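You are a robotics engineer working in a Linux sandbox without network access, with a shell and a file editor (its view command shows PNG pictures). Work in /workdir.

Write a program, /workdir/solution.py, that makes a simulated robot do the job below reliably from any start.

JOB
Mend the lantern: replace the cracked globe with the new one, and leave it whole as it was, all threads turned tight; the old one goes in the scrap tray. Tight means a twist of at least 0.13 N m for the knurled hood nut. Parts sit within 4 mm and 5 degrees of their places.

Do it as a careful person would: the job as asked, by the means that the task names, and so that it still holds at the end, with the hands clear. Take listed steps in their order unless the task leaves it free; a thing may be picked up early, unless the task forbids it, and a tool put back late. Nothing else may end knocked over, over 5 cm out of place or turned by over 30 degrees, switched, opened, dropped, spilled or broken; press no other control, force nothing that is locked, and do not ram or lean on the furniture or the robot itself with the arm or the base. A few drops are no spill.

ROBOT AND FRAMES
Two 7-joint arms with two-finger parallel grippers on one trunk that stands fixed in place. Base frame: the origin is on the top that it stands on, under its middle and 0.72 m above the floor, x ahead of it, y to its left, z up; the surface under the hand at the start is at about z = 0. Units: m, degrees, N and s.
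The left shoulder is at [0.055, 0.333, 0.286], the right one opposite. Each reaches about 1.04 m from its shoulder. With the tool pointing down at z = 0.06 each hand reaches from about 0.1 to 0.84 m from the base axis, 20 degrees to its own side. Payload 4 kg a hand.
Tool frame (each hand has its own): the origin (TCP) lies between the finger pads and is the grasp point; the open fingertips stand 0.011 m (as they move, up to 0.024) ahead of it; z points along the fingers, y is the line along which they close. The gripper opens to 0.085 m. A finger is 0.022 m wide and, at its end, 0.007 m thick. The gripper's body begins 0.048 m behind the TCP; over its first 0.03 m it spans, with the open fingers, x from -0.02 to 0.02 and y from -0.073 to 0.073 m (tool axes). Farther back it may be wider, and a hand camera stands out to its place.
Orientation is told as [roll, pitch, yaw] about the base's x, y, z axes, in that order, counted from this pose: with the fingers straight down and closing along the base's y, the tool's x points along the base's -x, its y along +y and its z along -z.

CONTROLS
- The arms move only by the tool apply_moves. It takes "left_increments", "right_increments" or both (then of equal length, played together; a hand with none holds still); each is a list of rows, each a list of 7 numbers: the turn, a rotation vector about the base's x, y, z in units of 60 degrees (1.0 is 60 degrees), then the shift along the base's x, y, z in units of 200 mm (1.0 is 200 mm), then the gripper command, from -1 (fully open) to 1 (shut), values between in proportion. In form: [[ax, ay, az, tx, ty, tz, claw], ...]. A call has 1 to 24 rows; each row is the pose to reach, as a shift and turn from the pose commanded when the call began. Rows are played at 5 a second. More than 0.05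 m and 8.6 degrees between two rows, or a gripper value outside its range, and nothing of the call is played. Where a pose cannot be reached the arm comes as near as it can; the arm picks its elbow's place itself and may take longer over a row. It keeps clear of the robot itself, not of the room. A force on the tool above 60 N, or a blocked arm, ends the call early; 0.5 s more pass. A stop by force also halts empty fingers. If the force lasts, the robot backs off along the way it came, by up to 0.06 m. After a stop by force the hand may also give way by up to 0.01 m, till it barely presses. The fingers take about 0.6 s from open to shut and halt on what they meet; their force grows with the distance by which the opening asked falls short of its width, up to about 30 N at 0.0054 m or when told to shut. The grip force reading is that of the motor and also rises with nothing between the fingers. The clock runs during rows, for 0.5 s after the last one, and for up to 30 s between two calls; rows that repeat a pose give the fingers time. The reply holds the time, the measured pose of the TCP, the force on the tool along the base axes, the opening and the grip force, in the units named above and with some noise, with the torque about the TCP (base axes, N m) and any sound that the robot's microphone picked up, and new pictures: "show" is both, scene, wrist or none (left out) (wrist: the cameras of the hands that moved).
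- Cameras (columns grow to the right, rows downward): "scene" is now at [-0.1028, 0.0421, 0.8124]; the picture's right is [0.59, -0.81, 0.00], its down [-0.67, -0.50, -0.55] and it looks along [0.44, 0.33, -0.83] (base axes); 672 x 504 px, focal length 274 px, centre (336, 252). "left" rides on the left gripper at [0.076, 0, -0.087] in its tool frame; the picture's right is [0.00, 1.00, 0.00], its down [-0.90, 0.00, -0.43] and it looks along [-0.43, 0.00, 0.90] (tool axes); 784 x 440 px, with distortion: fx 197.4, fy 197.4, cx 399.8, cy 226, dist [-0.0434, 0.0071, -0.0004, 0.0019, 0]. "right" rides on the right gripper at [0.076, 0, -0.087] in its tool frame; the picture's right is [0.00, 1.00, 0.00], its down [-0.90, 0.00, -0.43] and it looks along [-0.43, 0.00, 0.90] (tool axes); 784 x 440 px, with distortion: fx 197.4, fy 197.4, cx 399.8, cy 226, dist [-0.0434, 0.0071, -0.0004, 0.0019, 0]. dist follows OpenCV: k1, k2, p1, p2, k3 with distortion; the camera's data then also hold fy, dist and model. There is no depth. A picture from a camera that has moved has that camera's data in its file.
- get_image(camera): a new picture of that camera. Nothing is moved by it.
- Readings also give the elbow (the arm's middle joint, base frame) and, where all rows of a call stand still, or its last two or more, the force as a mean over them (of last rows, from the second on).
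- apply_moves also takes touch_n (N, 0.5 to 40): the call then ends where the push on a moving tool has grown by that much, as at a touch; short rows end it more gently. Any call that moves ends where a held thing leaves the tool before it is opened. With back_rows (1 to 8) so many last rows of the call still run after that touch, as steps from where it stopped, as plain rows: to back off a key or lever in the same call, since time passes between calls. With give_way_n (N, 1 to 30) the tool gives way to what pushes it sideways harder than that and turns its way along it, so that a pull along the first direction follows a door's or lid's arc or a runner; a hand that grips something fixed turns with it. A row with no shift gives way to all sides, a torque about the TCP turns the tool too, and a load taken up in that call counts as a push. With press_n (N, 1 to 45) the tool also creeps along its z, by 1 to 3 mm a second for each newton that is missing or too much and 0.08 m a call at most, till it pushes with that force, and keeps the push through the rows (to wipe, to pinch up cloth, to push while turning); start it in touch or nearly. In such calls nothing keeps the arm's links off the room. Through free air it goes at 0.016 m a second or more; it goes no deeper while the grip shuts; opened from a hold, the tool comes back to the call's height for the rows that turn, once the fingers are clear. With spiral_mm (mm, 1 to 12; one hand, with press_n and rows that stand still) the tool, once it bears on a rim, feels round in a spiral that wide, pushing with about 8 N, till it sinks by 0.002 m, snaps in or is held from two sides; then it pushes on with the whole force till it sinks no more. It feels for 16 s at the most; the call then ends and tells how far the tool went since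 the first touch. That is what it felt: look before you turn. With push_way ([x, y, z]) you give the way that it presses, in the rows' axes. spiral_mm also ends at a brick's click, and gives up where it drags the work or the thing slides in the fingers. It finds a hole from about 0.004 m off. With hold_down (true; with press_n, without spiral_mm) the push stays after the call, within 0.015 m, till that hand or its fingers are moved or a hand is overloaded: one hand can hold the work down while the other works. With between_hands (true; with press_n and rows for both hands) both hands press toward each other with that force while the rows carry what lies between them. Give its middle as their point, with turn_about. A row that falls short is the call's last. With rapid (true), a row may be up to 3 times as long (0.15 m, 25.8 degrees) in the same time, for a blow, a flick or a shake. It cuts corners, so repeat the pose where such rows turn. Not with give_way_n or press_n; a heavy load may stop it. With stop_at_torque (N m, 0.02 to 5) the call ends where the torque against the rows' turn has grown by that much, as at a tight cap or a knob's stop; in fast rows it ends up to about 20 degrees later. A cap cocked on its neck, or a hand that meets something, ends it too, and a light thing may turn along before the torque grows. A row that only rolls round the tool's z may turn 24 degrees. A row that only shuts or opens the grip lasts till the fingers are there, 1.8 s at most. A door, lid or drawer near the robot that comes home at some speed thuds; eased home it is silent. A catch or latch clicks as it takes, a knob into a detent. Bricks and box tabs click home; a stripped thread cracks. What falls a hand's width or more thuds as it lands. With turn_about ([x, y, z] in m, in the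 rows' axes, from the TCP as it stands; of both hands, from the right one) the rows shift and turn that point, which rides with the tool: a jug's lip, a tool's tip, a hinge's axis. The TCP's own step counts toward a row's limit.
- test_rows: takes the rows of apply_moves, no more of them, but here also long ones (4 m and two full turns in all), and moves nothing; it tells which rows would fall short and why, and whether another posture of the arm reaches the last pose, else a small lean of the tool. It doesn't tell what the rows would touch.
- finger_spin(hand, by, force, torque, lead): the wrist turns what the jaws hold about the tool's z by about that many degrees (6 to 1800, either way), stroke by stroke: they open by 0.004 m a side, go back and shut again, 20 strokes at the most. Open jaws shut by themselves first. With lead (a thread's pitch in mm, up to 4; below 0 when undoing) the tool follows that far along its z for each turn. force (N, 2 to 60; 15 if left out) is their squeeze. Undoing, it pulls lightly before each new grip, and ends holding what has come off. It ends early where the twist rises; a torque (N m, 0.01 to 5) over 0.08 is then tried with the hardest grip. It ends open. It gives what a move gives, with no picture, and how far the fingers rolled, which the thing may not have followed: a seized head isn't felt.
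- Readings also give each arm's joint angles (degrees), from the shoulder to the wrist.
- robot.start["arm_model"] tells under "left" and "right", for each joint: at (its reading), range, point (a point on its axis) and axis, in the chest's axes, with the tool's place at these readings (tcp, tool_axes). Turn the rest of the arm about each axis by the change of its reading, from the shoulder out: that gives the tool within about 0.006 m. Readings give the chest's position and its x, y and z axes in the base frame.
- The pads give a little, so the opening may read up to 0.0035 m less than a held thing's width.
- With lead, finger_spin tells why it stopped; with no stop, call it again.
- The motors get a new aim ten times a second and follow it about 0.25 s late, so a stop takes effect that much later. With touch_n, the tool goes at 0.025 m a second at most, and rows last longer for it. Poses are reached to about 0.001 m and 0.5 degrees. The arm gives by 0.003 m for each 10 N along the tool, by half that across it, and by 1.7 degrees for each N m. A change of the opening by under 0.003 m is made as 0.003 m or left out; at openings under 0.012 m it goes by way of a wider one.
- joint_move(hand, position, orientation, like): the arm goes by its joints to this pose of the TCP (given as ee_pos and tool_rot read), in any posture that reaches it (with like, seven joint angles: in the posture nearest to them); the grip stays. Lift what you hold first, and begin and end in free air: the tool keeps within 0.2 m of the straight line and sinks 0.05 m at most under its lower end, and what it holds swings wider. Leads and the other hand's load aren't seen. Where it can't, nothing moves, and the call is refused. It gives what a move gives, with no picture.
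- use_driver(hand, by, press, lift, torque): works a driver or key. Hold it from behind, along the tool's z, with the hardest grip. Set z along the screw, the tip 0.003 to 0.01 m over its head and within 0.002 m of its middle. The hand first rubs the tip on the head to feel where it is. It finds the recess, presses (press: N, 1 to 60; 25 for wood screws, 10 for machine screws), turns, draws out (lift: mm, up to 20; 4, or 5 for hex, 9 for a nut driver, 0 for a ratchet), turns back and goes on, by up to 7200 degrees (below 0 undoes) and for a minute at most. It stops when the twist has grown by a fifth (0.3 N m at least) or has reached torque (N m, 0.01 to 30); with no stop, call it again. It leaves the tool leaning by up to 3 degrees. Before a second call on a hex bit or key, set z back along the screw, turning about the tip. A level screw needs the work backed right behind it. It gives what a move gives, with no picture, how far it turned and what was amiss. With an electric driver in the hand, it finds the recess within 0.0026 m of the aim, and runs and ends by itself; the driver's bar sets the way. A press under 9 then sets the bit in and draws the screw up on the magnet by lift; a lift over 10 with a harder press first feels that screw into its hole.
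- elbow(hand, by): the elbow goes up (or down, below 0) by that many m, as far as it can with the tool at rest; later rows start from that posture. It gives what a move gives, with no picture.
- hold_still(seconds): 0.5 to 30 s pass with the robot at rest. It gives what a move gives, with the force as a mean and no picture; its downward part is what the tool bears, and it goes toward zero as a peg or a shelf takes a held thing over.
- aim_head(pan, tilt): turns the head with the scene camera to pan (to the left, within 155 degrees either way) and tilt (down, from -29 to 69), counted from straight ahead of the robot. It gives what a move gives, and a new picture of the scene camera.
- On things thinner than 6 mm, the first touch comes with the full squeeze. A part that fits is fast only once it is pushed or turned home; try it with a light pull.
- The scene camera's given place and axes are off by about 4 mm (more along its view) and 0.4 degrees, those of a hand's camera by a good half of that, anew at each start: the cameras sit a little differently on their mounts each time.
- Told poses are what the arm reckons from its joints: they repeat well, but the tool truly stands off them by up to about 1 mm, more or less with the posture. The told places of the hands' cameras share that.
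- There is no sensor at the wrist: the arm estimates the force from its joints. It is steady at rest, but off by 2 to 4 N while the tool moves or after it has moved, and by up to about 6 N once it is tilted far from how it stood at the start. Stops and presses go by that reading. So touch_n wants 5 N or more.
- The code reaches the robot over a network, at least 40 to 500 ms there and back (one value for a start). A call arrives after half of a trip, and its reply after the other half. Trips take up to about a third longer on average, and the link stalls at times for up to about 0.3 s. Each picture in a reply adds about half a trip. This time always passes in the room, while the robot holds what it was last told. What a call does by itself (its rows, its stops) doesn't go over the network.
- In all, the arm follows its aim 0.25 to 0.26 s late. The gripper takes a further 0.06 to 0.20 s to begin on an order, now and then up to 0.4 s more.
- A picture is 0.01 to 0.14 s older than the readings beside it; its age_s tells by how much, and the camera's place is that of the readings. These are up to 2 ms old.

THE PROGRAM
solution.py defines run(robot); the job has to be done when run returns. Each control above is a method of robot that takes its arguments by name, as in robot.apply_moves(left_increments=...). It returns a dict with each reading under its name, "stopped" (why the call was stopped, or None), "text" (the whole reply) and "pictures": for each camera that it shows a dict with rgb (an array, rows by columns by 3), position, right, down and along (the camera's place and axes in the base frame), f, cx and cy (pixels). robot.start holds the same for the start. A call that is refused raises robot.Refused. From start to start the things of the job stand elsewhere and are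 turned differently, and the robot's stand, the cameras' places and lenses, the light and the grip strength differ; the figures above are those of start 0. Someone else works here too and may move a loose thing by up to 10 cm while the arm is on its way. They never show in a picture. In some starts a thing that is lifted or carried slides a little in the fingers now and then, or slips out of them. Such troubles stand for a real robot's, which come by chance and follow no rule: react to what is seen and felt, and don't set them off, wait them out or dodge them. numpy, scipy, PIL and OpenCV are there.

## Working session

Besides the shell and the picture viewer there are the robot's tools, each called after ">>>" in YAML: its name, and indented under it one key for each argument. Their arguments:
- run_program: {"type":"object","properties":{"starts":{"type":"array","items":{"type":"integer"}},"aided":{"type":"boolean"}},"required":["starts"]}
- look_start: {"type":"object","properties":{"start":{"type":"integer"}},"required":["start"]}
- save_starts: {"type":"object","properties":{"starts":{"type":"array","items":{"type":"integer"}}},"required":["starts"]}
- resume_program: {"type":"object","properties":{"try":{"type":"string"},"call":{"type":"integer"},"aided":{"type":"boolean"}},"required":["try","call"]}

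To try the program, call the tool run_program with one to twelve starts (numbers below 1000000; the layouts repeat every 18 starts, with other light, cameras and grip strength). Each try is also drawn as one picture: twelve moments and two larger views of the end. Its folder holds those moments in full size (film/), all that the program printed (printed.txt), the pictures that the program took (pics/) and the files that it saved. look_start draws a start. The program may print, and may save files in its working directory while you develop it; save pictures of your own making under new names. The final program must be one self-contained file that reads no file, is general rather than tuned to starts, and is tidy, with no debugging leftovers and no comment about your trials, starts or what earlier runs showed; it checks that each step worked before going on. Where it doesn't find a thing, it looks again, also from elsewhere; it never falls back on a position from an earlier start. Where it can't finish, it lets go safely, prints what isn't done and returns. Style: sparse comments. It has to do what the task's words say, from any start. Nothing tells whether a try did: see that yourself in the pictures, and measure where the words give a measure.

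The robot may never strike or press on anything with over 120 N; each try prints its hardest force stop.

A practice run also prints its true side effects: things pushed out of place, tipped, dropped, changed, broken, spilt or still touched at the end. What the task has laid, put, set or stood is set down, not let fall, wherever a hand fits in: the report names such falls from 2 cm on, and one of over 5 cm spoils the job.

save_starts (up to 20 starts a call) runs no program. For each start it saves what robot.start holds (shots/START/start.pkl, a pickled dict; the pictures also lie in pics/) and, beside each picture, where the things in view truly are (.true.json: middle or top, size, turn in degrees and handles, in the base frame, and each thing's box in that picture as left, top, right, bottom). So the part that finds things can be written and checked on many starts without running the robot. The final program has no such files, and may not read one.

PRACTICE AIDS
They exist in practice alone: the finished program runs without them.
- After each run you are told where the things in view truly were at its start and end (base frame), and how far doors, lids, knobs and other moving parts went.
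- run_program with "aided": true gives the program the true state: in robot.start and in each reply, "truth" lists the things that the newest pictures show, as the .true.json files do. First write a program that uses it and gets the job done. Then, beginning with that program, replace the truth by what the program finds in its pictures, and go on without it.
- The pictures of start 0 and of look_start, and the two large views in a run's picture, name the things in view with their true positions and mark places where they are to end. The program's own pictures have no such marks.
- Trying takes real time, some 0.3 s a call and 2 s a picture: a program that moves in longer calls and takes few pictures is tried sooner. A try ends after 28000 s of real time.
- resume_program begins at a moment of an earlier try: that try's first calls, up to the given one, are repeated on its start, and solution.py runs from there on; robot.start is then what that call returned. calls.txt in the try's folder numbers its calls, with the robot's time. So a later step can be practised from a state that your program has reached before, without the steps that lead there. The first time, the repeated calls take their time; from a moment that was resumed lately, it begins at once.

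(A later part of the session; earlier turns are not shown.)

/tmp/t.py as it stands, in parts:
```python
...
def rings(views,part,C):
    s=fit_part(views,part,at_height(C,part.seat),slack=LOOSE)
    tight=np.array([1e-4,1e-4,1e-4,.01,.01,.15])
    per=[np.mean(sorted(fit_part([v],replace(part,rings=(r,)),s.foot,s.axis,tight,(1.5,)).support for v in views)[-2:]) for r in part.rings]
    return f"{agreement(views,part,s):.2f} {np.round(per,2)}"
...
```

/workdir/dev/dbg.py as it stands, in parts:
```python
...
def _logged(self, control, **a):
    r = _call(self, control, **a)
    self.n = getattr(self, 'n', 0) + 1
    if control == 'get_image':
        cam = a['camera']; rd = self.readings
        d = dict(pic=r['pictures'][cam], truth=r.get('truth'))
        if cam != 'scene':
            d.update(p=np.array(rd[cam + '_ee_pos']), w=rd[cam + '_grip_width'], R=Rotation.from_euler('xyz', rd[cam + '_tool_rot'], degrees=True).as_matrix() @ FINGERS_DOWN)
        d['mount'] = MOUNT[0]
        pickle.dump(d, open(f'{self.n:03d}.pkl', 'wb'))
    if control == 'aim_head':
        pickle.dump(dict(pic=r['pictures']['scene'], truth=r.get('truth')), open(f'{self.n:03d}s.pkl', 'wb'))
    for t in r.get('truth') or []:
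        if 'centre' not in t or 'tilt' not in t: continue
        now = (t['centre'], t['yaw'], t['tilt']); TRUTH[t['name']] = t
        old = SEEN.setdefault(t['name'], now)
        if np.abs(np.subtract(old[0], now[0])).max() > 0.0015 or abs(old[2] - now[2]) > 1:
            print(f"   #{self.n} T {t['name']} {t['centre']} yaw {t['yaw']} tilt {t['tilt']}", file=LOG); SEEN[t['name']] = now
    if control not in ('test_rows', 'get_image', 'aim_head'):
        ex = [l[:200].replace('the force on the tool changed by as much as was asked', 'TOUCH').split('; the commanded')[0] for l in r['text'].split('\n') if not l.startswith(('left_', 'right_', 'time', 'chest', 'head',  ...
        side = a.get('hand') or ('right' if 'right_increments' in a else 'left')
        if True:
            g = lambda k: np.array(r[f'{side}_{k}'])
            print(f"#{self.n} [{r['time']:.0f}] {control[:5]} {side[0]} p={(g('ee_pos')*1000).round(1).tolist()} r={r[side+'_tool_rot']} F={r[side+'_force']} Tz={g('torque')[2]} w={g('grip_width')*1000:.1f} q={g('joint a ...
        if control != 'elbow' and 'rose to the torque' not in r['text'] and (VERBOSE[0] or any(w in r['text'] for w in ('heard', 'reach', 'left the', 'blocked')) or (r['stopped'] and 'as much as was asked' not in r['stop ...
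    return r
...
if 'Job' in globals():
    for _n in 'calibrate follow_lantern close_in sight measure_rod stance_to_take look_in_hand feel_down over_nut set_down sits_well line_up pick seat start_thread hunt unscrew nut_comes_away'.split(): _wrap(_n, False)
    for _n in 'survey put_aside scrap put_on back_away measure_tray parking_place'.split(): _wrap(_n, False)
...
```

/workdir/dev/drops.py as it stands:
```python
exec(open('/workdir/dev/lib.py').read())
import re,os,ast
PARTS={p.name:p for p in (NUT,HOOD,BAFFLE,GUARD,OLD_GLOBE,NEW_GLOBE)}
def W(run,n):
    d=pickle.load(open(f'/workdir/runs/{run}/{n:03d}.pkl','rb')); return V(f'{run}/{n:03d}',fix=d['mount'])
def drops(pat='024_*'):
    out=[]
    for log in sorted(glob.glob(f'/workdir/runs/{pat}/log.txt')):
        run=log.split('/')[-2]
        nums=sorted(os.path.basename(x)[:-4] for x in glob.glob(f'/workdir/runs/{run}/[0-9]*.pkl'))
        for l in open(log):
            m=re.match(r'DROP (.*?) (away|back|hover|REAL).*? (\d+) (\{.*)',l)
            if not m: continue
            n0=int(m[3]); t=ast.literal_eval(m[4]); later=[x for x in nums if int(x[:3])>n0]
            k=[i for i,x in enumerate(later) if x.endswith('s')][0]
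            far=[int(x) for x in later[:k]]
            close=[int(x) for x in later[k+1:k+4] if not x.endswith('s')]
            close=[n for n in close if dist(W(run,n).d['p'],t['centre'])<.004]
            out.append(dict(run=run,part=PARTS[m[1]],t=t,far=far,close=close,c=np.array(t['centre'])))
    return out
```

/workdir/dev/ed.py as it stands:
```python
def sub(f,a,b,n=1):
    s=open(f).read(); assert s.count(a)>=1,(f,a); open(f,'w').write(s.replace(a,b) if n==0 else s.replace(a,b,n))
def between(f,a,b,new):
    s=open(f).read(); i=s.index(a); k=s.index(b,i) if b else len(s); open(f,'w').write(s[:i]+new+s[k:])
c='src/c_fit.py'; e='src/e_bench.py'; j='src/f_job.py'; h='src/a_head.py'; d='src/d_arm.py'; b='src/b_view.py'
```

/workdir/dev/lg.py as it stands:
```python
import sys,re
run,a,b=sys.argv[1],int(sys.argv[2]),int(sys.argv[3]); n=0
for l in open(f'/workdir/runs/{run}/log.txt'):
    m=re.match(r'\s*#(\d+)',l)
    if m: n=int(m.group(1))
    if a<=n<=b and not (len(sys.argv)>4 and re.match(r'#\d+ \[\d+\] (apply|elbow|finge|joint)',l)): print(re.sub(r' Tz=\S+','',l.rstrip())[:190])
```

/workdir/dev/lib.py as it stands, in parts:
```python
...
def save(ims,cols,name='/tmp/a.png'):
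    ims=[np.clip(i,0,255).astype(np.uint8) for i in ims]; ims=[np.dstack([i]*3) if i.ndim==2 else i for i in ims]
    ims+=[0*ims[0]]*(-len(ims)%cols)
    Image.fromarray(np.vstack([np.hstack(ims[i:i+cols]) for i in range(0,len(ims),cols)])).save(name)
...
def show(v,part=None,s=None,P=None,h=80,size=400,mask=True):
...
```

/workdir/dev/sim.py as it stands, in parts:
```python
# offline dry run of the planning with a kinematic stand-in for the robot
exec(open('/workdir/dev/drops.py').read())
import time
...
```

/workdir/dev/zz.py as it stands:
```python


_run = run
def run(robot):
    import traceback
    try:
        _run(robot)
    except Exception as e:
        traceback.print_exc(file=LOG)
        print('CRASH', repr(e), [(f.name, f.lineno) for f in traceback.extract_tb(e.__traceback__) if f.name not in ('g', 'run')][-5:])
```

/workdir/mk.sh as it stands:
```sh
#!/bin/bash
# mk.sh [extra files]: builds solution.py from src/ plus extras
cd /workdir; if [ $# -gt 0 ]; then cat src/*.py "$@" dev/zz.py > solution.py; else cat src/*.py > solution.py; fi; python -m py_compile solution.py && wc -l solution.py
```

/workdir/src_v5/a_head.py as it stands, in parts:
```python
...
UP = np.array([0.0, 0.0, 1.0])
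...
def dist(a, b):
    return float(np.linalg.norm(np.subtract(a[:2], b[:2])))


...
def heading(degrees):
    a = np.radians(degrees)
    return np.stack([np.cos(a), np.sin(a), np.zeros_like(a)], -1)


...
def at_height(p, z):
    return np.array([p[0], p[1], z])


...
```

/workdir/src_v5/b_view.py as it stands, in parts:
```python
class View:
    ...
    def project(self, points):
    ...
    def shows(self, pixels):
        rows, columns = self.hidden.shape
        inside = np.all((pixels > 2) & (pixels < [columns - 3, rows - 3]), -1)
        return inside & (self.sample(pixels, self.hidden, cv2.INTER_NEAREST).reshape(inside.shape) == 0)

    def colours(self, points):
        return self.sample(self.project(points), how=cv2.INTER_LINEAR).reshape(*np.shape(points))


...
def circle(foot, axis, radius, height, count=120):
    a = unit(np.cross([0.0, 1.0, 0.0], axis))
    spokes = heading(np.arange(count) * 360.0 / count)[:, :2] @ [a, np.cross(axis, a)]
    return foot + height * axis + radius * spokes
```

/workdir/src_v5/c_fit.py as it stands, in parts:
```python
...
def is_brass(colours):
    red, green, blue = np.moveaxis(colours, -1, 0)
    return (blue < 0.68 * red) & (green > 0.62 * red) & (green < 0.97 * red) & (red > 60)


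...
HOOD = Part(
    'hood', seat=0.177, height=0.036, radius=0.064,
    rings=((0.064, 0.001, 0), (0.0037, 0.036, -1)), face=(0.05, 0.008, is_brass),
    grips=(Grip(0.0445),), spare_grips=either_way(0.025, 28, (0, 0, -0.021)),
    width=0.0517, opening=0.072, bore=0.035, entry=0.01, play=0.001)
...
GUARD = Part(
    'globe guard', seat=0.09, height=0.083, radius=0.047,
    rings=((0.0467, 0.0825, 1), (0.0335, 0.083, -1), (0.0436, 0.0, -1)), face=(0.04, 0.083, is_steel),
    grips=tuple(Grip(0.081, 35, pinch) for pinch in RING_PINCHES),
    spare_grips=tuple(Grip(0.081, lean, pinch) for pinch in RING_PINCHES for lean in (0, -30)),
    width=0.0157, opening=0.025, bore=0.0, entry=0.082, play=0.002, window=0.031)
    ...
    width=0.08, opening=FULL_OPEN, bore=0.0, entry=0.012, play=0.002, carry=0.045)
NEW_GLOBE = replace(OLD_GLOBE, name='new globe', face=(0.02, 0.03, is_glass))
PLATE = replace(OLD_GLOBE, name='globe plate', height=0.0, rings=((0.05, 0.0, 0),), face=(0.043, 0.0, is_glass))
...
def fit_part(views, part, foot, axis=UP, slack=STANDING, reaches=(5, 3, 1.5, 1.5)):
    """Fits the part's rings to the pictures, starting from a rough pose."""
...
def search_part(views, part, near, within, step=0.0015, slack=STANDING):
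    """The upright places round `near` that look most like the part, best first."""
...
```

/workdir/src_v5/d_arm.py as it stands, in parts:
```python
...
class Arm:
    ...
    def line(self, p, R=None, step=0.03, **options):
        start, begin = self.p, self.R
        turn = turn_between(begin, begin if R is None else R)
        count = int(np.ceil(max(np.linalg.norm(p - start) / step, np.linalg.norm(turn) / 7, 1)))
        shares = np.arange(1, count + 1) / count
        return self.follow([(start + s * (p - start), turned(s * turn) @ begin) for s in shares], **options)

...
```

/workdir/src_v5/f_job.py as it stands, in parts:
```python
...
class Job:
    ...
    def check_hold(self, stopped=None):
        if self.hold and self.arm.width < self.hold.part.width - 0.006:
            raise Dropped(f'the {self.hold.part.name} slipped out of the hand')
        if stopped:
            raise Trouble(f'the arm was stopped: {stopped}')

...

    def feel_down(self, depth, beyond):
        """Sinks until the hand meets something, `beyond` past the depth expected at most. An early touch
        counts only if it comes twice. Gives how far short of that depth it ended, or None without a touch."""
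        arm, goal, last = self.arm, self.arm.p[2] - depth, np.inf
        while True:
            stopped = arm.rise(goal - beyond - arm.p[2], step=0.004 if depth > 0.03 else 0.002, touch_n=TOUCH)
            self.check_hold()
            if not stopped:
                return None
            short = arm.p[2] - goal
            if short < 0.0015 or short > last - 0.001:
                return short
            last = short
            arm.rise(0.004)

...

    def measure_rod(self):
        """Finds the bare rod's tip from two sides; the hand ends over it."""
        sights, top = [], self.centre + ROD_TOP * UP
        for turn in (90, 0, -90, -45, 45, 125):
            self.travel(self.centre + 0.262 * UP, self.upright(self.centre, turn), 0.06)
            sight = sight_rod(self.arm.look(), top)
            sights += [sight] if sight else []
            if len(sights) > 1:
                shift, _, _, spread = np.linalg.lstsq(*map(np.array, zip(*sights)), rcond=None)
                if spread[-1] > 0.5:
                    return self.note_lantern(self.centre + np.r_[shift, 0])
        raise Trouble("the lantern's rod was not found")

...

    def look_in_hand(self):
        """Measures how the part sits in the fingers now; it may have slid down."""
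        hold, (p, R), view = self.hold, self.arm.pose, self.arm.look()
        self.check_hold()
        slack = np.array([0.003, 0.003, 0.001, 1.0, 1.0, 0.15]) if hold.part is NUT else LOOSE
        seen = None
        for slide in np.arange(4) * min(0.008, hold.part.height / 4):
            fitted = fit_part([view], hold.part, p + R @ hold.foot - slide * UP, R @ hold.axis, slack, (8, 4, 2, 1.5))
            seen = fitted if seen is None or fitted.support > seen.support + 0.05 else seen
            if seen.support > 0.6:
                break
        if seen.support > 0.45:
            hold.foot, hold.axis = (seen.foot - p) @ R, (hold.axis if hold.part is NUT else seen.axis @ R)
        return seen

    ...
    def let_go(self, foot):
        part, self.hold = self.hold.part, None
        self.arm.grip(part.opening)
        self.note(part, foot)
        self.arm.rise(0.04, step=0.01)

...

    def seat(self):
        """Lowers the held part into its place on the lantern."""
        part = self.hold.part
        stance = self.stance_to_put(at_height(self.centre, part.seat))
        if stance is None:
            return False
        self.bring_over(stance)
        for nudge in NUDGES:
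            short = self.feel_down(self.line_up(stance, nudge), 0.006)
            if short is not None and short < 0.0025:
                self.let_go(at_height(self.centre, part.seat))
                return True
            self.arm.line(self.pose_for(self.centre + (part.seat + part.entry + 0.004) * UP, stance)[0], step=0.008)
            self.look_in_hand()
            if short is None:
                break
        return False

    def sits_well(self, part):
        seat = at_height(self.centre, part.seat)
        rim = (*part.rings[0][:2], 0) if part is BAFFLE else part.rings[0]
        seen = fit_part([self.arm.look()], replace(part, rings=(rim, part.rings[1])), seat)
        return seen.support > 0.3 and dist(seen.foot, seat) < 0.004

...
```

```bash
cd /workdir && cat > dev/gs.py <<'E'
exec(open('/workdir/dev/drops.py').read())
import sys
for f in sorted(sum((glob.glob(f'/workdir/runs/{p}*/log.txt') for p in sys.argv[2:]),[])):
    run=f.split('/')[-2]; L=open(f).read().split('\n'); part=PARTS[sys.argv[1]]
    k=[i for i,l in enumerate(L) if f'sits_well({part.name})' in l]
    if not k: continue
    k=k[-1]; n=int(L[k][1:].split()[0])
    last=lambda key: [l for l in L[:k] if key in l][-1]
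    C=np.array(eval(last('measure_rod').split(' C ')[1]))/1000
    yaw,lean,side=map(float,re.search(r'St\(([^)]*)\)',last('line_up'))[1].split(','))
    lih=last('look_in_hand'); nh=int(lih[1:].split()[0])
    v=W(run,n); s=fit_part([v],replace(part,rings=part.rings[:2]),at_height(C,part.seat))
    T={t['name']:t for t in v.d['truth'] if 'centre' in t}; tn={'new globe':'globe'}.get(part.name,part.name)
    Th={t['name']:t for t in W(run,nh).d['truth'] if 'centre' in t}
    B=np.array([heading(yaw),heading(yaw+90)*(side or 1)])
    ax=np.array(eval(lih.split(' ax ')[1])); Rh=W(run,nh).d['R']; a=Rh@np.radians(ax)
    fd=re.search(r'-> (\S+)',last('feel_down'))[1]
    print(run[9:].ljust(4),f'side {side:+.0f} off',(B@(s.foot-C)*1000).round(1),f's{s.support:.2f} true-C',(B@(np.array(T[tn]['centre'])-C)*1000).round(1),'tilt est',np.degrees(B@a).round(1),'true',Th[tn]['tilt'],re.search(r's0\.\d+',lih)[0],'short',fd)
E
python dev/gs.py "globe guard" 026 028; python dev/lg.py 028_start95 222 250 | cut -c1-170
```

```text
65   side +1 off [-0.2 -0. ] s0.71 true-C [-0.1  0.4] tilt est [0.1 0.4] true 0 s0.80 short -0.0001
66   side +1 off [-1.1  0.9] s0.71 true-C [-0.5  0.1] tilt est [0.4 0.9] true 1 s0.82 short 0.0001
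67   side +1 off [0.5 1.3] s0.75 true-C [0.6 0.1] tilt est [-0.2  0.7] true 1 s0.78 short -0.0001
68   side +1 off [-0.1  0.4] s0.70 true-C [-0.5 -1. ] tilt est [0.2 0.3] true 0 s0.77 short -0.0013
69   side +1 off [0.6 0.3] s0.75 true-C [ 1.6 -0.3] tilt est [0.1 0.8] true 0 s0.76 short 0.0002
70   side +1 off [-0.5  0.9] s0.69 true-C [0.6 0.6] tilt est [2.5 1.4] true 3 s0.73 short -0.0015
71   side +1 off [0.7 1.9] s0.67 true-C [-0.3  1.9] tilt est [0.2 1. ] true 1 s0.77 short -0.0022
73   side +1 off [-0.5  2.3] s0.69 true-C [-0.3  1.5] tilt est [-0.8  0.2] true 0 s0.75 short -0.0019
74   side +1 off [0.2 0.5] s0.72 true-C [ 0.7 -0.5] tilt est [-0.1  0.9] true 1 s0.76 short -0.0011
75   side +1 off [0.4 1.5] s0.71 true-C [1.1 1.1] tilt est [-0.1  0.5] true 0 s0.76 short -0.0008
76   side +1 off [-0.6  1.2] s0.70 true-C [-0.3  0.3] tilt est [-0.8  1.1] true 0 s0.78 short -0.0004
77   side -1 off [0.2 1.1] s0.78 true-C [0.9 0.6] tilt est [0.1 1.1] true 1 s0.80 short 0.0009
101  side +1 off [-0.6  0.9] s0.64 true-C [-1.4  0. ] tilt est [0.4 0.4] true 1 s0.75 short -0.0005
107  side +1 off [-0.7  0.4] s0.64 true-C [-0.7  0.1] tilt est [-0.4 -0.2] true 0 s0.77 short -0.0009
113  side -1 off [-1.3  0.9] s0.73 true-C [-1.1  0.7] tilt est [-0.4  0.6] true 1 s0.76 short 0.0008
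131  side -1 off [-0.9  0. ] s0.75 true-C [-0.4  0.1] tilt est [-0.4  0.2] true 0 s0.79 short -0.0001
81   side +1 off [0.1 0.9] s0.69 true-C [0.4 0.6] tilt est [-0.2  1. ] true 1 s0.76 short -0.0007
90   side +1 off [-0.7  0.5] s0.63 true-C [-0.4  0.1] tilt est [-0.3  0.3] true 0 s0.75 short -0.0002
93   side +1 off [-0.  -0.4] s0.66 true-C [-0.6 -1.1] tilt est [0.2 0.5] true 1 s0.76 short -0.0005
95   side -1 off [1.8 1.2] s0.75 true-C [3.4 1.1] tilt est [1.7 0.5] true 1 s0.78 short -0.0012
97   side +1 off [1.3 0.7] s0.75 true-C [1.2 1.4] tilt est [0.2 0.7] true 0 s0.77 short -0.0005
98   side +1 off [-0.3  0.5] s0.77 true-C [0.1 0.5] tilt est [0.1 0.3] true 0 s0.81 short 0.0003
#222 [442] sight(globe guard,[-180.2,-200.2,0.0],0.1400) -> [-179.0,-200.9,0.0]
#223 [444] apply l p=[-160.6,-235.3,133.1] r=[-0.1,35.4,15.6] F=[-1.4,-1.2,1.0] w=25.3 q=[90,43,-8,89,-43,42,100]
#224 [444] sight(globe guard,[-179.0,-200.9,0.0],0.0200) -> [-179.1,-200.7,0.0]
#225 [444] sight(globe guard,[-179.1,-200.7,0.0],0.0200) -> [-179.3,-200.7,0.0]
#225 [444] close_in(globe guard,St(16,35,-1),0.0400) -> True
#226 [448] apply l p=[-160.5,-235.3,92.7] r=[0.0,35.3,15.6] F=[-1.1,0.9,-0.3] w=25.3 q=[90,47,-9,90,-45,38,104]
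#226 [448] feel_down(0.0402,0) -> None
#227 [449] apply l p=[-160.4,-235.3,92.9] r=[-0.1,35.3,15.6] F=[-1.0,1.3,0.0] w=15.6 q=[90,47,-9,90,-45,38,104]
#227 [449] pick(globe guard,[119.6,118.9,90.0]) -> None
   #228 T globe guard [-0.181, -0.2, 0.062] yaw 73.0 tilt 0
#228 [451] apply l p=[-161.2,-235.1,112.9] r=[-0.1,35.3,15.6] F=[-1.0,-0.4,-1.1] w=15.6 q=[90,45,-8,90,-44,40,102]
   #229 T globe guard [-0.181, -0.2, 0.072] yaw 73.0 tilt 0
#229 [451] apply l p=[-161.3,-235.7,123.1] r=[-0.1,35.3,15.6] F=[-1.7,1.4,-1.3] w=15.6 q=[90,44,-8,89,-43,42,101]
   #230 T globe guard [-0.07, -0.151, 0.072] yaw 75.0 tilt 0
#230 [452] apply l p=[-49.7,-185.4,123.6] r=[0.1,35.3,17.7] F=[-1.7,1.2,1.9] w=15.6 q=[76,39,-9,101,-45,43,114]
   #231 T globe guard [0.117, 0.119, 0.282] yaw 93.0 tilt 1
#231 [456] apply l p=[149.2,93.5,334.9] r=[0.0,34.8,36.5] F=[-0.6,-1.9,-0.2] w=15.6 q=[40,-4,10,116,-31,84,121]
#232 [456] look_in_hand() -> <[115.3,118.0,239.5] t1.8 s0.78> foot [-44.0,39.9,85.6] ax [31.3,-0.5,-48.0]
   #233 T globe guard [0.122, 0.119, 0.279] yaw 92.0 tilt 1
#233 [457] apply l p=[153.7,93.2,331.4] r=[0.3,35.2,35.9] F=[-1.3,-1.4,-0.4] w=15.6 q=[40,-2,11,115,-31,85,123]
   #234 T globe guard [0.122, 0.121, 0.224] yaw 93.0 tilt 1
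#234 [460] apply l p=[153.3,95.3,277.1] r=[-0.1,34.8,36.2] F=[-1.7,1.1,0.0] w=15.6 q=[39,1,11,123,-32,75,129]
   #235 T globe guard [0.122, 0.119, 0.219] yaw 92.0 tilt 1
#235 [462] apply l p=[153.5,93.9,271.7] r=[-0.2,34.8,35.6] F=[-2.0,0.3,0.5] w=15.6 q=[39,2,10,124,-33,74,130]
#235 [462] line_up(St(36,35,-1),..) -> 0.0862
   #236 T globe guard [0.122, 0.12, 0.132] yaw 92.0 tilt 0
#236 [467] apply l p=[153.3,93.4,184.3] r=[-0.2,34.8,35.6] F=[1.1,0.4,0.5] w=15.6 q=[41,12,14,133,-40,60,146] stopped in row 24 (left hand): TOUCH
#236 [467] feel_down(0.0862,0.0060) -> -0.0012
#237 [468] apply l p=[153.3,93.4,184.3] r=[-0.2,34.8,35.6] F=[0.9,0.1,0.0] w=24.4 q=[41,12,14,133,-40,60,146]
#238 [469] apply l p=[153.7,93.9,224.7] r=[-0.3,34.7,35.6] F=[-0.8,1.2,-0.4] w=24.4 q=[42,7,14,129,-36,66,138]
#238 [469] seat() -> True
#239 [469] sits_well(globe guard) -> True
#239 [469] put_on(globe guard) -> True
#240 [471] apply l p=[153.6,93.8,280.3] r=[-0.2,34.9,35.7] F=[1.0,-1.1,-0.4] w=24.4 q=[42,1,13,122,-32,76,129]
#241 [472] apply l p=[153.5,93.7,279.9] r=[-0.1,35.0,35.7] F=[0.7,-0.9,-0.1] w=60.5 q=[42,1,13,123,-32,76,129]
#242 [474] apply l p=[123.8,116.4,269.0] r=[21.0,3.3,97.3] F=[0.5,-0.1,2.0] w=60.5 q=[48,-4,2,122,-20,73,44]
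#243 [477] apply l p=[119.7,118.2,279.8] r=[0.3,-0.2,-163.9] F=[0.1,2.0,0.0] w=60.5 q=[48,-11,-20,120,-4,69,-83]
#244 [478] apply l p=[119.6,119.6,262.3] r=[-0.1,0.4,-164.5] F=[-0.1,-0.8,0.8] w=60.5 q=[48,-9,-22,123,-3,66,-84]
#246 [482] apply l p=[119.9,118.2,261.6] r=[0.0,-0.4,106.0] F=[-0.9,-1.4,0.5] w=60.5 q=[59,-9,-13,123,-2,66,4]
#247 [482] measure_rod() -> None C [119.9,118.7,0.0]
#247 [482] stance_to_take(heat baffle,[259.8,39.8,0.0],[119.9,118.7,173.0]) -> St(125,0.0,0)
#248 [483] apply l p=[119.9,118.3,261.4] r=[0.0,-0.4,106.1] F=[-0.9,-1.4,0.6] w=48.8 q=[59,-9,-13,123,-2,66,3]
#249 [485] apply l p=[259.7,40.0,141.7] r=[-0.1,0.1,124.3] F=[-0.4,0.3,1.7] w=48.8 q=[53,19,-3,118,2,42,-1]
#250 [485] sight(heat baffle,[259.8,39.8,0.0],0.1400) -> [260.6,39.1,0.0]
```

```bash
cd /workdir && python - <<'E'
exec(open('/workdir/dev/ed.py').read())
sub(j,'''    def seat(self):
''','''    def true_up(self):
        """Shifts the held part, which stands in its place with room to spare, to the very middle."""
        for _ in range(3):
            seen = self.look_in_hand()
            off = at_height(self.centre - seen.foot - self.hold.part.height * seen.axis, 0)
            if seen.support < 0.45 or not 0.001 < np.linalg.norm(off) < 0.006:
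                return
            self.check_hold(self.arm.line(self.arm.p + off + 0.005 * UP, step=0.002))
            self.feel_down(0.005, 0.004)

    def seat(self):
''')
sub(j,'''            if short is not None and short < 0.0025:
                self.let_go(''','''            if short is not None and short < 0.0025:
                if part is GUARD:
                    self.true_up()
                self.let_go(''')
sub(j,"dist(seen.foot, seat) < 0.004","dist(seen.foot, seat) < 0.003")
sub('dev/dbg.py',"> 0.0015 or abs","> 0.0012 or abs")
sub('dev/dbg.py',"'calibrate follow_lantern","'true_up calibrate follow_lantern")
E
./mk.sh dev/dbg.py; python dev/lg.py 028_start101 215 275 x | grep -v "sight\|close_in" | cut -c1-140 | head -50
```

```text
1620 solution.py
#224 [483] feel_down(0.0398,0) -> None
#225 [484] pick(globe guard,[254.2,281.9,90.0]) -> None
   #226 T globe guard [0.713, 0.442, 0.062] yaw -111.0 tilt 1
   #227 T globe guard [0.713, 0.442, 0.071] yaw -111.0 tilt 1
   #228 T globe guard [0.587, 0.397, 0.102] yaw -118.0 tilt 0
   #229 T globe guard [0.254, 0.283, 0.285] yaw -135.0 tilt 1
#230 [493] look_in_hand() -> <[254.4,283.2,243.1] t0.6 s0.75> foot [-46.9,-38.4,80.5] ax [32.9,0.2,-46.9]
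   #231 T globe guard [0.255, 0.282, 0.278] yaw -135.0 tilt 0
   #232 T globe guard [0.254, 0.283, 0.224] yaw -135.0 tilt 0
   #233 T globe guard [0.254, 0.283, 0.218] yaw -135.0 tilt 0
#233 [499] line_up(St(236,35,1),..) -> 0.0864
   #234 T globe guard [0.255, 0.283, 0.132] yaw -135.0 tilt 0
#234 [505] feel_down(0.0864,0.0060) -> -0.0005
#236 [507] seat() -> True
#237 [507] sits_well(globe guard) -> True
#237 [507] put_on(globe guard) -> True
#245 [519] measure_rod() -> None C [254.4,281.7,0.0]
#245 [519] stance_to_take(heat baffle,[634.6,562.2,0.0],[254.4,281.7,173.0]) -> St(202,0.0,0)
#254 [534] feel_down(0.0307,0) -> None
#255 [535] pick(heat baffle,[254.4,281.7,173.0]) -> None
   #256 T heat baffle [0.634, 0.562, 0.038] yaw -97.0 tilt 0
   #257 T heat baffle [0.634, 0.562, 0.048] yaw -97.0 tilt 0
   #258 T heat baffle [0.539, 0.421, 0.078] yaw -108.0 tilt 0
   #259 T heat baffle [0.255, 0.283, 0.261] yaw -133.0 tilt 0
#260 [544] look_in_hand() -> <[254.5,282.5,242.4] t0.4 s0.49> foot [0.6,0.4,43.0] ax [-0.2,-0.3,-57.3]
   #261 T heat baffle [0.255, 0.282, 0.254] yaw -133.0 tilt 0
   #262 T heat baffle [0.254, 0.281, 0.249] yaw -133.0 tilt 0
   #263 T heat baffle [0.254, 0.283, 0.244] yaw -133.0 tilt 0
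   #264 T heat baffle [0.254, 0.282, 0.242] yaw -133.0 tilt 0
#264 [551] line_up(St(166,0.0,0),..) -> 0.0505
   #265 T heat baffle [0.255, 0.282, 0.191] yaw -132.0 tilt 0
#265 [554] feel_down(0.0505,0.0060) -> -0.0009
   #266 T globe guard [0.253, 0.282, 0.132] yaw -127.0 tilt 0
#267 [558] seat() -> True
#268 [558] sits_well(heat baffle) -> True
#268 [558] put_on(heat baffle) -> True
#273 [566] measure_rod() -> None C [254.3,282.1,0.0]
#273 [566] stance_to_take(hood,[594.6,342.2,0.0],[254.3,282.1,177.0]) -> St(181,0.0,0)
```

>>> run_program:
  starts: [200,204,205,207,208,95,101,73]
  aided: true

```text
start 200: the program ran to its end; ended at 828 s after 388 calls; force stops 0; side effects: none; picture: runs/030_start200/film.png
truly, at the start (base frame, m): globe middle [0.431, 0.263, 0.039], turned -17.0 degrees; globe guard middle [0.311, 0.141, 0.132], turned 45.0 degrees; lantern hood middle [0.311, 0.141, 0.195], turned 45.0 degrees; knurled hood nut middle [0.311, 0.141, 0.221], turned 45.0 degrees; cracked globe middle [0.311, 0.141, 0.129], turned 45.0 degrees; scrap top [0.113, -0.085, 0.004], turned 45.0 degrees; storm lantern middle [0.309, 0.14, 0.11], turned 45.0 degrees
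truly, at the end (base frame, m): globe middle [0.311, 0.14, 0.129], turned -82.0 degrees; globe guard middle [0.311, 0.142, 0.132], turned 45.0 degrees; lantern hood middle [0.311, 0.141, 0.195], turned 45.0 degrees; knurled hood nut middle [0.311, 0.141, 0.221], turned -128.0 degrees; cracked globe middle [0.112, -0.083, 0.043], turned -18.0 degrees; scrap top [0.113, -0.085, 0.004], turned 45.0 degrees; storm lantern middle [0.309, 0.139, 0.11], turned 45.0 degrees
#189 [416] close_in(new globe,St(80,35,0),0.0400) -> False
#192 [419] close_in(new globe,St(80,35,0),0.0400) -> False
#387 [826] tighten() -> True
The lantern is mended.

start 204: the program ran to its end; ended at 835 s after 376 calls; force stops 0; side effects: none; picture: runs/030_start204/film.png
truly, at the start (base frame, m): globe middle [0.482, 0.319, 0.039], turned -43.0 degrees; globe guard middle [0.382, 0.212, 0.132], turned 45.0 degrees; lantern hood middle [0.382, 0.212, 0.195], turned 45.0 degrees; knurled hood nut middle [0.382, 0.212, 0.221], turned 45.0 degrees; cracked globe middle [0.382, 0.212, 0.129], turned 45.0 degrees; scrap top [0.184, -0.014, 0.004], turned 45.0 degrees; storm lantern middle [0.38, 0.21, 0.11], turned 45.0 degrees; lantern leaflet middle [0.295, 0.517, 0.133], turned 27.0 degrees
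truly, at the end (base frame, m): globe middle [0.381, 0.212, 0.129], turned -22.0 degrees; globe guard middle [0.379, 0.211, 0.132], turned 44.0 degrees; lantern hood middle [0.381, 0.213, 0.195], turned 44.0 degrees; knurled hood nut middle [0.381, 0.213, 0.221], turned -101.0 degrees; cracked globe middle [0.186, -0.014, 0.043], turned -35.0 degrees; scrap top [0.184, -0.014, 0.004], turned 45.0 degrees; storm lantern middle [0.379, 0.211, 0.11], turned 45.0 degrees; lantern leaflet middle [0.295, 0.517, 0.133], turned 27.0 degrees
#375 [833] tighten() -> True
The lantern is mended.

start 205: the program ran to its end; ended at 898 s after 411 calls; force stops 0; side effects: none; picture: runs/030_start205/film.png
truly, at the start (base frame, m): globe middle [0.105, 0.122, 0.039], turned 74.0 degrees; globe guard middle [0.255, 0.354, 0.132], turned -135.0 degrees; lantern hood middle [0.255, 0.354, 0.195], turned -135.0 degrees; knurled hood nut middle [0.255, 0.354, 0.221], turned -135.0 degrees; cracked globe middle [0.255, 0.354, 0.129], turned -135.0 degrees; scrap top [0.453, 0.58, 0.004], turned -135.0 degrees; lantern leaflet middle [0.407, 0.115, 0.133], turned -138.0 degrees; storm lantern middle [0.256, 0.355, 0.11], turned -135.0 degrees
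truly, at the end (base frame, m): globe middle [0.254, 0.353, 0.129], turned 159.0 degrees; globe guard middle [0.253, 0.352, 0.132], turned -105.0 degrees; lantern hood middle [0.253, 0.353, 0.195], turned -135.0 degrees; knurled hood nut middle [0.254, 0.353, 0.221], turned 89.0 degrees; cracked globe middle [0.451, 0.578, 0.043], turned -130.0 degrees; scrap top [0.453, 0.58, 0.004], turned -135.0 degrees; storm lantern middle [0.256, 0.355, 0.11], turned -135.0 degrees; lantern leaflet middle [0.407, 0.115, 0.133], turned -138.0 degrees
#230 [495] close_in(globe guard,St(278,35,1),0.0400) -> False
#232 [497] close_in(globe guard,St(278,35,1),0.0400) -> False
TROUBLE the hood is not where it was
#410 [896] tighten() -> True
The lantern is mended.

start 207: the program ran to its end; ended at 758 s after 370 calls; force stops 0; side effects: none; picture: runs/030_start207/film.png
truly, at the start (base frame, m): globe middle [0.201, 0.166, 0.039], turned -116.0 degrees; globe guard middle [0.212, -0.042, 0.132], turned 135.0 degrees; lantern hood middle [0.212, -0.042, 0.195], turned 135.0 degrees; knurled hood nut middle [0.212, -0.042, 0.221], turned 135.0 degrees; cracked globe middle [0.212, -0.042, 0.129], turned 135.0 degrees; scrap top [0.438, -0.241, 0.004], turned 135.0 degrees; storm lantern middle [0.214, -0.044, 0.11], turned 135.0 degrees
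truly, at the end (base frame, m): globe middle [0.212, -0.042, 0.129], turned -139.0 degrees; globe guard middle [0.213, -0.042, 0.132], turned 135.0 degrees; lantern hood middle [0.212, -0.042, 0.195], turned 137.0 degrees; knurled hood nut middle [0.212, -0.042, 0.221], turned 149.0 degrees; cracked globe middle [0.438, -0.24, 0.043], turned 116.0 degrees; scrap top [0.438, -0.241, 0.004], turned 135.0 degrees; storm lantern middle [0.214, -0.043, 0.11], turned 134.0 degrees
#369 [756] tighten() -> True
The lantern is mended.

start 208: the program ran to its end; ended at 1278 s after 630 calls; force stops 0; side effects: none; picture: runs/030_start208/film.png
truly, at the start (base frame, m): globe middle [0.463, 0.301, 0.039], turned 56.0 degrees; globe guard middle [0.311, 0.142, 0.132], turned 45.0 degrees; lantern hood middle [0.311, 0.142, 0.195], turned 45.0 degrees; knurled hood nut middle [0.311, 0.142, 0.221], turned 45.0 degrees; cracked globe middle [0.311, 0.142, 0.129], turned 45.0 degrees; scrap top [0.113, -0.085, 0.004], turned 45.0 degrees; lantern leaflet middle [0.353, 0.543, 0.133], turned 54.0 degrees; storm lantern middle [0.309, 0.14, 0.11], turned 45.0 degrees
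truly, at the end (base frame, m): globe middle [0.31, 0.143, 0.129], turned 1.0 degrees; globe guard middle [0.309, 0.145, 0.132], turned 41.0 degrees; lantern hood middle [0.309, 0.143, 0.195], turned 42.0 degrees; knurled hood nut middle [0.31, 0.143, 0.221], turned 87.0 degrees; cracked globe middle [0.114, -0.082, 0.043], turned -21.0 degrees; scrap top [0.113, -0.085, 0.004], turned 45.0 degrees; storm lantern middle [0.308, 0.141, 0.11], turned 43.0 degrees
#125 [266] hunt(hood,[310.3,142.8,177.0]) -> None at [309.6,142.8,177.0]
#125 [266] close_in(hood,St(143,0.0,0),0.0300) -> False
#154 [331] stopped in row 5 (left hand): the held thing left the tool
TROUBLE the heat baffle slipped out of the hand
#171 [355] hunt(heat baffle,[309.5,143.0,242.5]) -> None at [309.9,141.9,173.0]
#351 [668] put_on(hood) -> False
TROUBLE the hood did not go into its place
TROUBLE the hood is not where it was
TROUBLE the hood is not where it was
#629 [1276] tighten() -> True
The lantern is mended.

start 95: the program ran to its end; ended at 764 s after 383 calls; force stops 0; side effects: none; picture: runs/030_start95/film.png
truly, at the start (base frame, m): globe middle [0.181, 0.296, 0.039], turned -3.0 degrees; globe guard middle [0.12, 0.12, 0.132], turned 90.0 degrees; lantern hood middle [0.12, 0.12, 0.195], turned 90.0 degrees; knurled hood nut middle [0.12, 0.12, 0.221], turned 90.0 degrees; cracked globe middle [0.12, 0.12, 0.129], turned 90.0 degrees; scrap top [0.14, -0.18, 0.004], turned 90.0 degrees
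truly, at the end (base frame, m): globe middle [0.119, 0.12, 0.129], turned -52.0 degrees; globe guard middle [0.12, 0.122, 0.132], turned 93.0 degrees; lantern hood middle [0.12, 0.121, 0.195], turned 90.0 degrees; knurled hood nut middle [0.12, 0.12, 0.221], turned -47.0 degrees; cracked globe middle [0.138, -0.18, 0.043], turned 115.0 degrees; scrap top [0.14, -0.18, 0.004], turned 90.0 degrees; storm lantern middle [0.12, 0.118, 0.11], turned 90.0 degrees; lantern leaflet middle [-0.123, 0.365, 0.133], turned 83.0 degrees
#382 [762] tighten() -> True
The lantern is mended.

start 101: the program ran to its end; ended at 879 s after 406 calls; force stops 0; side effects: none; picture: runs/030_start101/film.png
truly, at the start (base frame, m): globe middle [0.125, 0.147, 0.039], turned 74.0 degrees; globe guard middle [0.255, 0.283, 0.132], turned -135.0 degrees; lantern hood middle [0.255, 0.283, 0.195], turned -135.0 degrees; knurled hood nut middle [0.255, 0.283, 0.221], turned -135.0 degrees; cracked globe middle [0.255, 0.283, 0.129], turned -135.0 degrees; scrap top [0.453, 0.509, 0.004], turned -135.0 degrees; lantern leaflet middle [0.341, -0.003, 0.133], turned -120.0 degrees; storm lantern middle [0.256, 0.285, 0.11], turned -135.0 degrees; scrap tray middle [0.453, 0.509, 0.015], turned -135.0 degrees
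truly, at the end (base frame, m): globe middle [0.255, 0.282, 0.129], turned 131.0 degrees; globe guard middle [0.255, 0.282, 0.132], turned -134.0 degrees; lantern hood middle [0.255, 0.282, 0.195], turned -135.0 degrees; knurled hood nut middle [0.255, 0.282, 0.221], turned 70.0 degrees; cracked globe middle [0.453, 0.508, 0.043], turned -107.0 degrees; scrap top [0.453, 0.509, 0.004], turned -135.0 degrees; storm lantern middle [0.256, 0.284, 0.11], turned -135.0 degrees; lantern leaflet middle [0.341, -0.003, 0.133], turned -120.0 degrees
#311 [621] stopped in row 4 (left hand): the held thing left the tool
TROUBLE the hood nut slipped out of the hand
#329 [654] hunt(hood nut,[474.9,302.3,19.3]) -> None at [470.5,298.2,0.0]
#405 [876] tighten() -> True
The lantern is mended.

start 73: the program ran to its end; ended at 914 s after 392 calls; force stops 0; side effects: none; picture: runs/030_start73/film.png
truly, at the start (base frame, m): globe middle [0.493, 0.244, 0.039], turned 142.0 degrees; globe guard middle [0.311, 0.142, 0.132], turned 45.0 degrees; lantern hood middle [0.311, 0.142, 0.195], turned 45.0 degrees; knurled hood nut middle [0.311, 0.142, 0.221], turned 45.0 degrees; cracked globe middle [0.311, 0.142, 0.129], turned 45.0 degrees; scrap top [0.113, -0.085, 0.004], turned 45.0 degrees; storm lantern middle [0.309, 0.14, 0.11], turned 45.0 degrees
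truly, at the end (base frame, m): globe middle [0.311, 0.142, 0.129], turned 111.0 degrees; globe guard middle [0.311, 0.144, 0.132], turned 42.0 degrees; lantern hood middle [0.312, 0.142, 0.195], turned 37.0 degrees; knurled hood nut middle [0.311, 0.142, 0.221], turned -87.0 degrees; cracked globe middle [0.113, -0.085, 0.043], turned -18.0 degrees; scrap top [0.113, -0.085, 0.004], turned 45.0 degrees; storm lantern middle [0.31, 0.141, 0.11], turned 45.0 degrees
#200 [470] close_in(new globe,St(249,35,0),0.0400) -> False
#203 [474] close_in(new globe,St(249,35,0),0.0400) -> False
#391 [911] tighten() -> True
The lantern is mended.
```

```bash
cd /workdir; for r in runs/030*; do echo $r; awk '/line_up\(St\([0-9]*,-?35,-?1\)/{f=1} f' $r/log.txt | grep -E "T globe guard|look_in_hand|true_up|sits_well|T storm|seat\(\)|start_thread" | head -16 | sed -E 's/ foot .*//; s/globe guard/G/; s/look_in_hand\(\) ->/lih/; s/\[[0-9]+\] //; s/^ +//' | grep -v "^#[0-9]* seat()" | tr '\n' '|' | cut -c1-700; echo; done
```

```text
runs/030_start101
#238 T G [0.255, 0.283, 0.132] yaw -135.0 tilt 0|#239 lih <[255.6,276.9,90.7] t4.3 s0.43>|#239 true_up() -> None|#242 sits_well(G) -> True|#262 lih <[254.8,281.7,241.9] t0.5 s0.58>|#269 sits_well(heat baffle) -> True|#289 lih <[254.6,282.5,242.1] t0.9 s0.81>|#296 sits_well(hood) -> True|#346 lih <[254.3,282.2,243.8] t0.7 s0.53>|#356 start_thread() -> True|

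runs/030_start200
#242 T G [0.311, 0.141, 0.132] yaw 45.0 tilt 0|#243 lih <[311.0,141.3,88.9] t1.4 s0.77>|#244 T G [0.311, 0.142, 0.137] yaw 45.0 tilt 0|#245 T G [0.311, 0.142, 0.132] yaw 45.0 tilt 0|#246 lih <[310.0,143.2,88.9] t1.5 s0.75>|#246 true_up() -> None|#249 sits_well(G) -> True|#269 lih <[311.0,139.8,242.0] t0.3 s0.83>|#276 sits_well(heat baffle) -> True|#296 lih <[310.2,141.2,243.0] t0.7 s0.99>|#306 sits_well(hood) -> True|#325 lih <[309.5,140.6,243.2] t0.5 s0.81>|#334 start_thread() -> True|

runs/030_start204
#238 T G [0.382, 0.211, 0.132] yaw 44.0 tilt 0|#239 lih <[376.9,210.7,88.9] t4.8 s0.69>|#240 T G [0.38, 0.212, 0.137] yaw 44.0 tilt 0|#241 T G [0.379, 0.212, 0.132] yaw 44.0 tilt 0|#242 lih <[375.7,212.8,88.6] t3.4 s0.69>|#242 true_up() -> None|#245 sits_well(G) -> True|#267 lih <[380.2,214.6,242.5] t0.3 s0.87>|#274 sits_well(heat baffle) -> True|#293 lih <[380.6,214.8,242.9] t0.8 s0.94>|#301 sits_well(hood) -> True|#318 lih <[379.8,214.2,243.1] t0.5 s0.95>|#329 start_thread() -> True|

runs/030_start205
#250 T G [0.254, 0.354, 0.132] yaw -106.0 tilt 0|#251 lih <[256.2,348.0,92.8] t5.2 s0.56>|#252 T G [0.254, 0.352, 0.137] yaw -106.0 tilt 0|#253 T G [0.254, 0.352, 0.132] yaw -106.0 tilt 0|#254 lih <[255.0,348.2,91.8] t4.1 s0.55>|#254 true_up() -> None|#257 sits_well(G) -> True|#280 lih <[253.9,353.1,242.2] t0.1 s0.61>|#287 sits_well(heat baffle) -> True|#306 lih <[253.8,354.3,243.2] t0.6 s0.80>|#313 sits_well(hood) -> True|#347 lih <[253.4,353.1,242.2] t0.9 s0.78>|#358 start_thread() -> True|

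runs/030_start207
#232 T G [0.212, -0.044, 0.132] yaw 136.0 tilt 1|#233 lih <[212.7,-47.7,89.4] t4.5 s0.60>|#234 T G [0.214, -0.045, 0.137] yaw 136.0 tilt 0|#235 T G [0.214, -0.045, 0.132] yaw 136.0 tilt 0|#236 lih <[213.2,-47.7,89.1] t3.7 s0.62>|#236 true_up() -> None|#239 sits_well(G) -> True|#262 lih <[211.5,-43.2,241.9] t0.2 s0.79>|#271 sits_well(heat baffle) -> True|#290 lih <[213.0,-42.4,243.0] t0.8 s0.99>|#297 sits_well(hood) -> True|#315 lih <[213.0,-42.0,243.8] t0.6 s0.67>|#319 T G [0.214, -0.041, 0.132] yaw 137.0 tilt 0|

runs/030_start208
#288 T G [0.311, 0.141, 0.132] yaw 43.0 tilt 0|#289 lih <[310.3,142.9,89.7] t1.8 s0.79>|#290 T G [0.31, 0.142, 0.137] yaw 43.0 tilt 0|#291 T G [0.31, 0.143, 0.132] yaw 43.0 tilt 0|#292 lih <[309.8,145.0,89.9] t1.9 s0.74>|#292 true_up() -> None|#295 sits_well(G) -> True|#316 lih <[310.2,143.4,241.3] t0.6 s0.72>|#324 sits_well(heat baffle) -> True|#344 lih <[311.2,142.1,242.9] t0.6 s0.97>|#351 sits_well(hood) -> False|#377 lih <[310.3,142.1,243.7] t0.9 s0.97>|

runs/030_start73
#251 T G [0.311, 0.141, 0.132] yaw 42.0 tilt 0|#252 lih <[310.5,141.5,89.0] t1.4 s0.73>|#253 T G [0.31, 0.142, 0.137] yaw 42.0 tilt 0|#254 T G [0.31, 0.142, 0.132] yaw 42.0 tilt 0|#255 lih <[309.4,142.6,89.1] t1.5 s0.74>|#255 true_up() -> None|#258 sits_well(G) -> True|#281 lih <[309.9,141.8,241.6] t0.2 s0.76>|#288 sits_well(heat baffle) -> True|#311 lih <[312.0,139.5,242.2] t0.4 s0.97>|#319 sits_well(hood) -> True|#338 lih <[309.9,140.5,244.3] t1.4 s0.80>|#342 T G [0.311, 0.144, 0.132] yaw 42.0 tilt 0|

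runs/030_start95
#236 T G [0.12, 0.12, 0.132] yaw 93.0 tilt 0|#237 lih <[118.9,119.2,90.4] t1.1 s0.80>|#238 T G [0.12, 0.121, 0.136] yaw 93.0 tilt 0|#239 T G [0.12, 0.122, 0.132] yaw 93.0 tilt 0|#240 lih <[118.6,120.7,90.7] t1.0 s0.81>|#240 true_up() -> None|#243 sits_well(G) -> True|#265 lih <[119.1,119.7,241.3] t0.7 s0.68>|#272 sits_well(heat baffle) -> True|#296 lih <[120.1,118.9,243.0] t0.9 s0.92>|#306 sits_well(hood) -> True|#322 lih <[119.1,119.9,243.1] t0.3 s0.74>|#333 start_thread() -> True|
```

```bash
cd /workdir && grep -E "sight\(hood,|sits_well\(hood|TROUBLE|calibrate|follow_l" runs/030_start208/log.txt | cut -c1-130; echo; grep -E "sight\(hood,|sits_well\(hood|TROUBLE|calibrate|follow_l" runs/030_start205/log.txt | cut -c1-130
```

```text
#13 [29] calibrate([312.3,143.6,0.0]) -> ([310.2,141.9,177.0],(V,V,V)) mount [2.05,0.82,-1.86,-0.17,0.05,0.02]
#35 [76] sight(hood,[310.2,141.9,177.0],0.0200) -> [310.4,141.8,177.0]
#107 [240] sight(hood,[310.2,141.9,177.0],0.0200) -> [310.3,142.8,177.0]
#111 [245] sight(hood,[310.3,142.8,177.0],0.0200) -> None
#125 [266] follow_lantern((V,V,V)) -> None C [310.2,141.9,0.0]
#128 [281] sight(hood,[309.6,142.8,177.0],0.0200) -> [310.2,143.1,177.0]
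#129 [281] sight(hood,[310.2,143.1,177.0],0.0200) -> [310.1,143.1,177.0]
TROUBLE the heat baffle slipped out of the hand
#171 [355] follow_lantern((V,V,V)) -> None C [310.2,141.9,0.0]
#333 [640] sight(hood,[590.2,501.9,0.0],0.1400) -> [589.1,502.3,0.0]
#335 [642] sight(hood,[589.1,502.3,0.0],0.0200) -> [589.7,502.2,0.0]
#337 [644] sight(hood,[589.7,502.2,0.0],0.0200) -> [589.5,502.1,0.0]
#351 [668] sits_well(hood) -> False
TROUBLE the hood did not go into its place
#365 [688] follow_lantern((V,V,V)) -> None C [310.0,142.1,0.0]
#368 [696] sight(hood,[310.0,142.1,177.0],0.0200) -> [309.4,142.4,177.0]
#372 [702] sight(hood,[309.4,142.4,177.0],0.0200) -> [309.2,142.3,177.0]
#387 [724] sits_well(hood) -> True
#390 [727] sight(hood,[310.0,142.1,177.0],0.0200) -> [309.6,142.3,177.0]
#420 [779] sight(hood,[310.0,142.1,177.0],0.0200) -> None
TROUBLE the hood is not where it was
#435 [802] follow_lantern((V,V,V)) -> None C [310.0,142.1,0.0]
#438 [809] sight(hood,[310.0,142.1,177.0],0.0200) -> [310.7,141.8,177.0]
#441 [814] sight(hood,[310.0,142.1,177.0],0.0200) -> [310.2,141.4,177.0]
#473 [874] sight(hood,[310.0,142.1,177.0],0.0200) -> [309.8,143.9,177.0]
#503 [958] sight(hood,[309.9,143.1,177.0],0.0200) -> None
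TROUBLE the hood is not where it was
#517 [980] follow_lantern((V,V,V)) -> None C [309.9,143.1,0.0]
#520 [988] sight(hood,[309.9,143.1,177.0],0.0200) -> [309.5,142.7,177.0]
#523 [993] sight(hood,[309.9,143.1,177.0],0.0200) -> [309.4,142.2,177.0]
#585 [1126] sight(hood,[309.8,142.9,177.0],0.0200) -> [308.9,143.4,177.0]
#615 [1205] sight(hood,[309.6,143.0,177.0],0.0200) -> [308.1,143.6,177.0]

#13 [33] calibrate([256.4,355.3,0.0]) -> ([254.5,354.5,177.0],(V,V,V)) mount [1.84,-0.69,7.39,-0.08,-0.32,0.2]
#35 [86] sight(hood,[254.5,354.5,177.0],0.0200) -> [254.4,354.3,177.0]
#108 [264] sight(hood,[254.5,354.5,177.0],0.0200) -> [254.3,354.4,177.0]
#111 [268] sight(hood,[254.3,354.4,177.0],0.0200) -> [254.3,354.4,177.0]
#296 [604] sight(hood,[694.5,474.5,0.0],0.1400) -> [694.0,474.2,0.0]
#298 [606] sight(hood,[694.0,474.2,0.0],0.0200) -> [694.3,474.3,0.0]
#299 [606] sight(hood,[694.3,474.3,0.0],0.0200) -> [694.4,474.1,0.0]
#313 [633] sits_well(hood) -> True
#316 [636] sight(hood,[254.1,354.2,177.0],0.0200) -> None
TROUBLE the hood is not where it was
#330 [661] follow_lantern((V,V,V)) -> None C [254.1,354.2,0.0]
#333 [669] sight(hood,[254.1,354.2,177.0],0.0200) -> [253.8,353.6,177.0]
#366 [733] sight(hood,[254.1,354.2,177.0],0.0200) -> [253.7,354.2,177.0]
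#398 [826] sight(hood,[254.1,354.2,177.0],0.0200) -> [253.3,353.8,177.0]
```

```bash
cd /workdir && cat > /tmp/h.py <<'E'
exec(open('/workdir/dev/drops.py').read())
ims=[]
for run,n,C in (('030_start208',111,(310.2,141.9)),('030_start208',351,(310,142.1)),('030_start208',420,(310,142.1)),('030_start208',503,(310,143)),('030_start208',390,(310,142.1)),('030_start205',316,(254.1,354.2))):
    v=W(run,n); near=np.array([*C,177])/1000
    s=fit_part([v],HOOD,near); s0=fit_part([v],replace(HOOD,face=(.05,.008,lambda c:c[...,0]>-1)),near)
    f=circle(near,UP,.05,.008,40); col=v.colours(f)[v.shows(v.project(f))]
    print(run,n,[(x.foot[:2]*1000).round(1).tolist()+[round(x.support,2)] for x in search_part([v],HOOD,near,.02)][:3],'fit',s.support,round(s0.support,2),(s0.foot*1000).round(1),'brass',is_brass(col).mean().round(2),np.median(col,0).round())
    ims.append(show(v,HOOD,s0,h=150,size=420,mask=False))
save(ims,3)
E
python /tmp/h.py
```

```text
030_start208 111 [[310.1, 143.1, 0.0]] fit 0.0 0.74 [310.1 143.  177.6] brass 0.62 [255. 237. 114.]
030_start208 351 [[309.5, 142.3, 0.0]] fit 0.0 0.66 [309.5 142.3 177.7] brass 0.52 [255. 245. 120.]
030_start208 420 [[310.3, 142.0, 0.0]] fit 0.0 0.62 [310.3 142.  177.2] brass 0.6 [254. 238.  95.]
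030_start208 503 [[309.3, 142.7, 0.0]] fit 0.0 0.64 [309.3 142.6 177.3] brass 0.59 [255. 232. 115.]
030_start208 390 [[309.6, 142.3, 0.61]] fit 0.6073619631901841 0.61 [309.6 142.3 177.6] brass 0.71 [255. 231. 109.]
030_start205 316 [[253.9, 353.5, 0.0]] fit 0.0 0.68 [253.9 353.5 177.5] brass 0.61 [255. 234.  96.]
```

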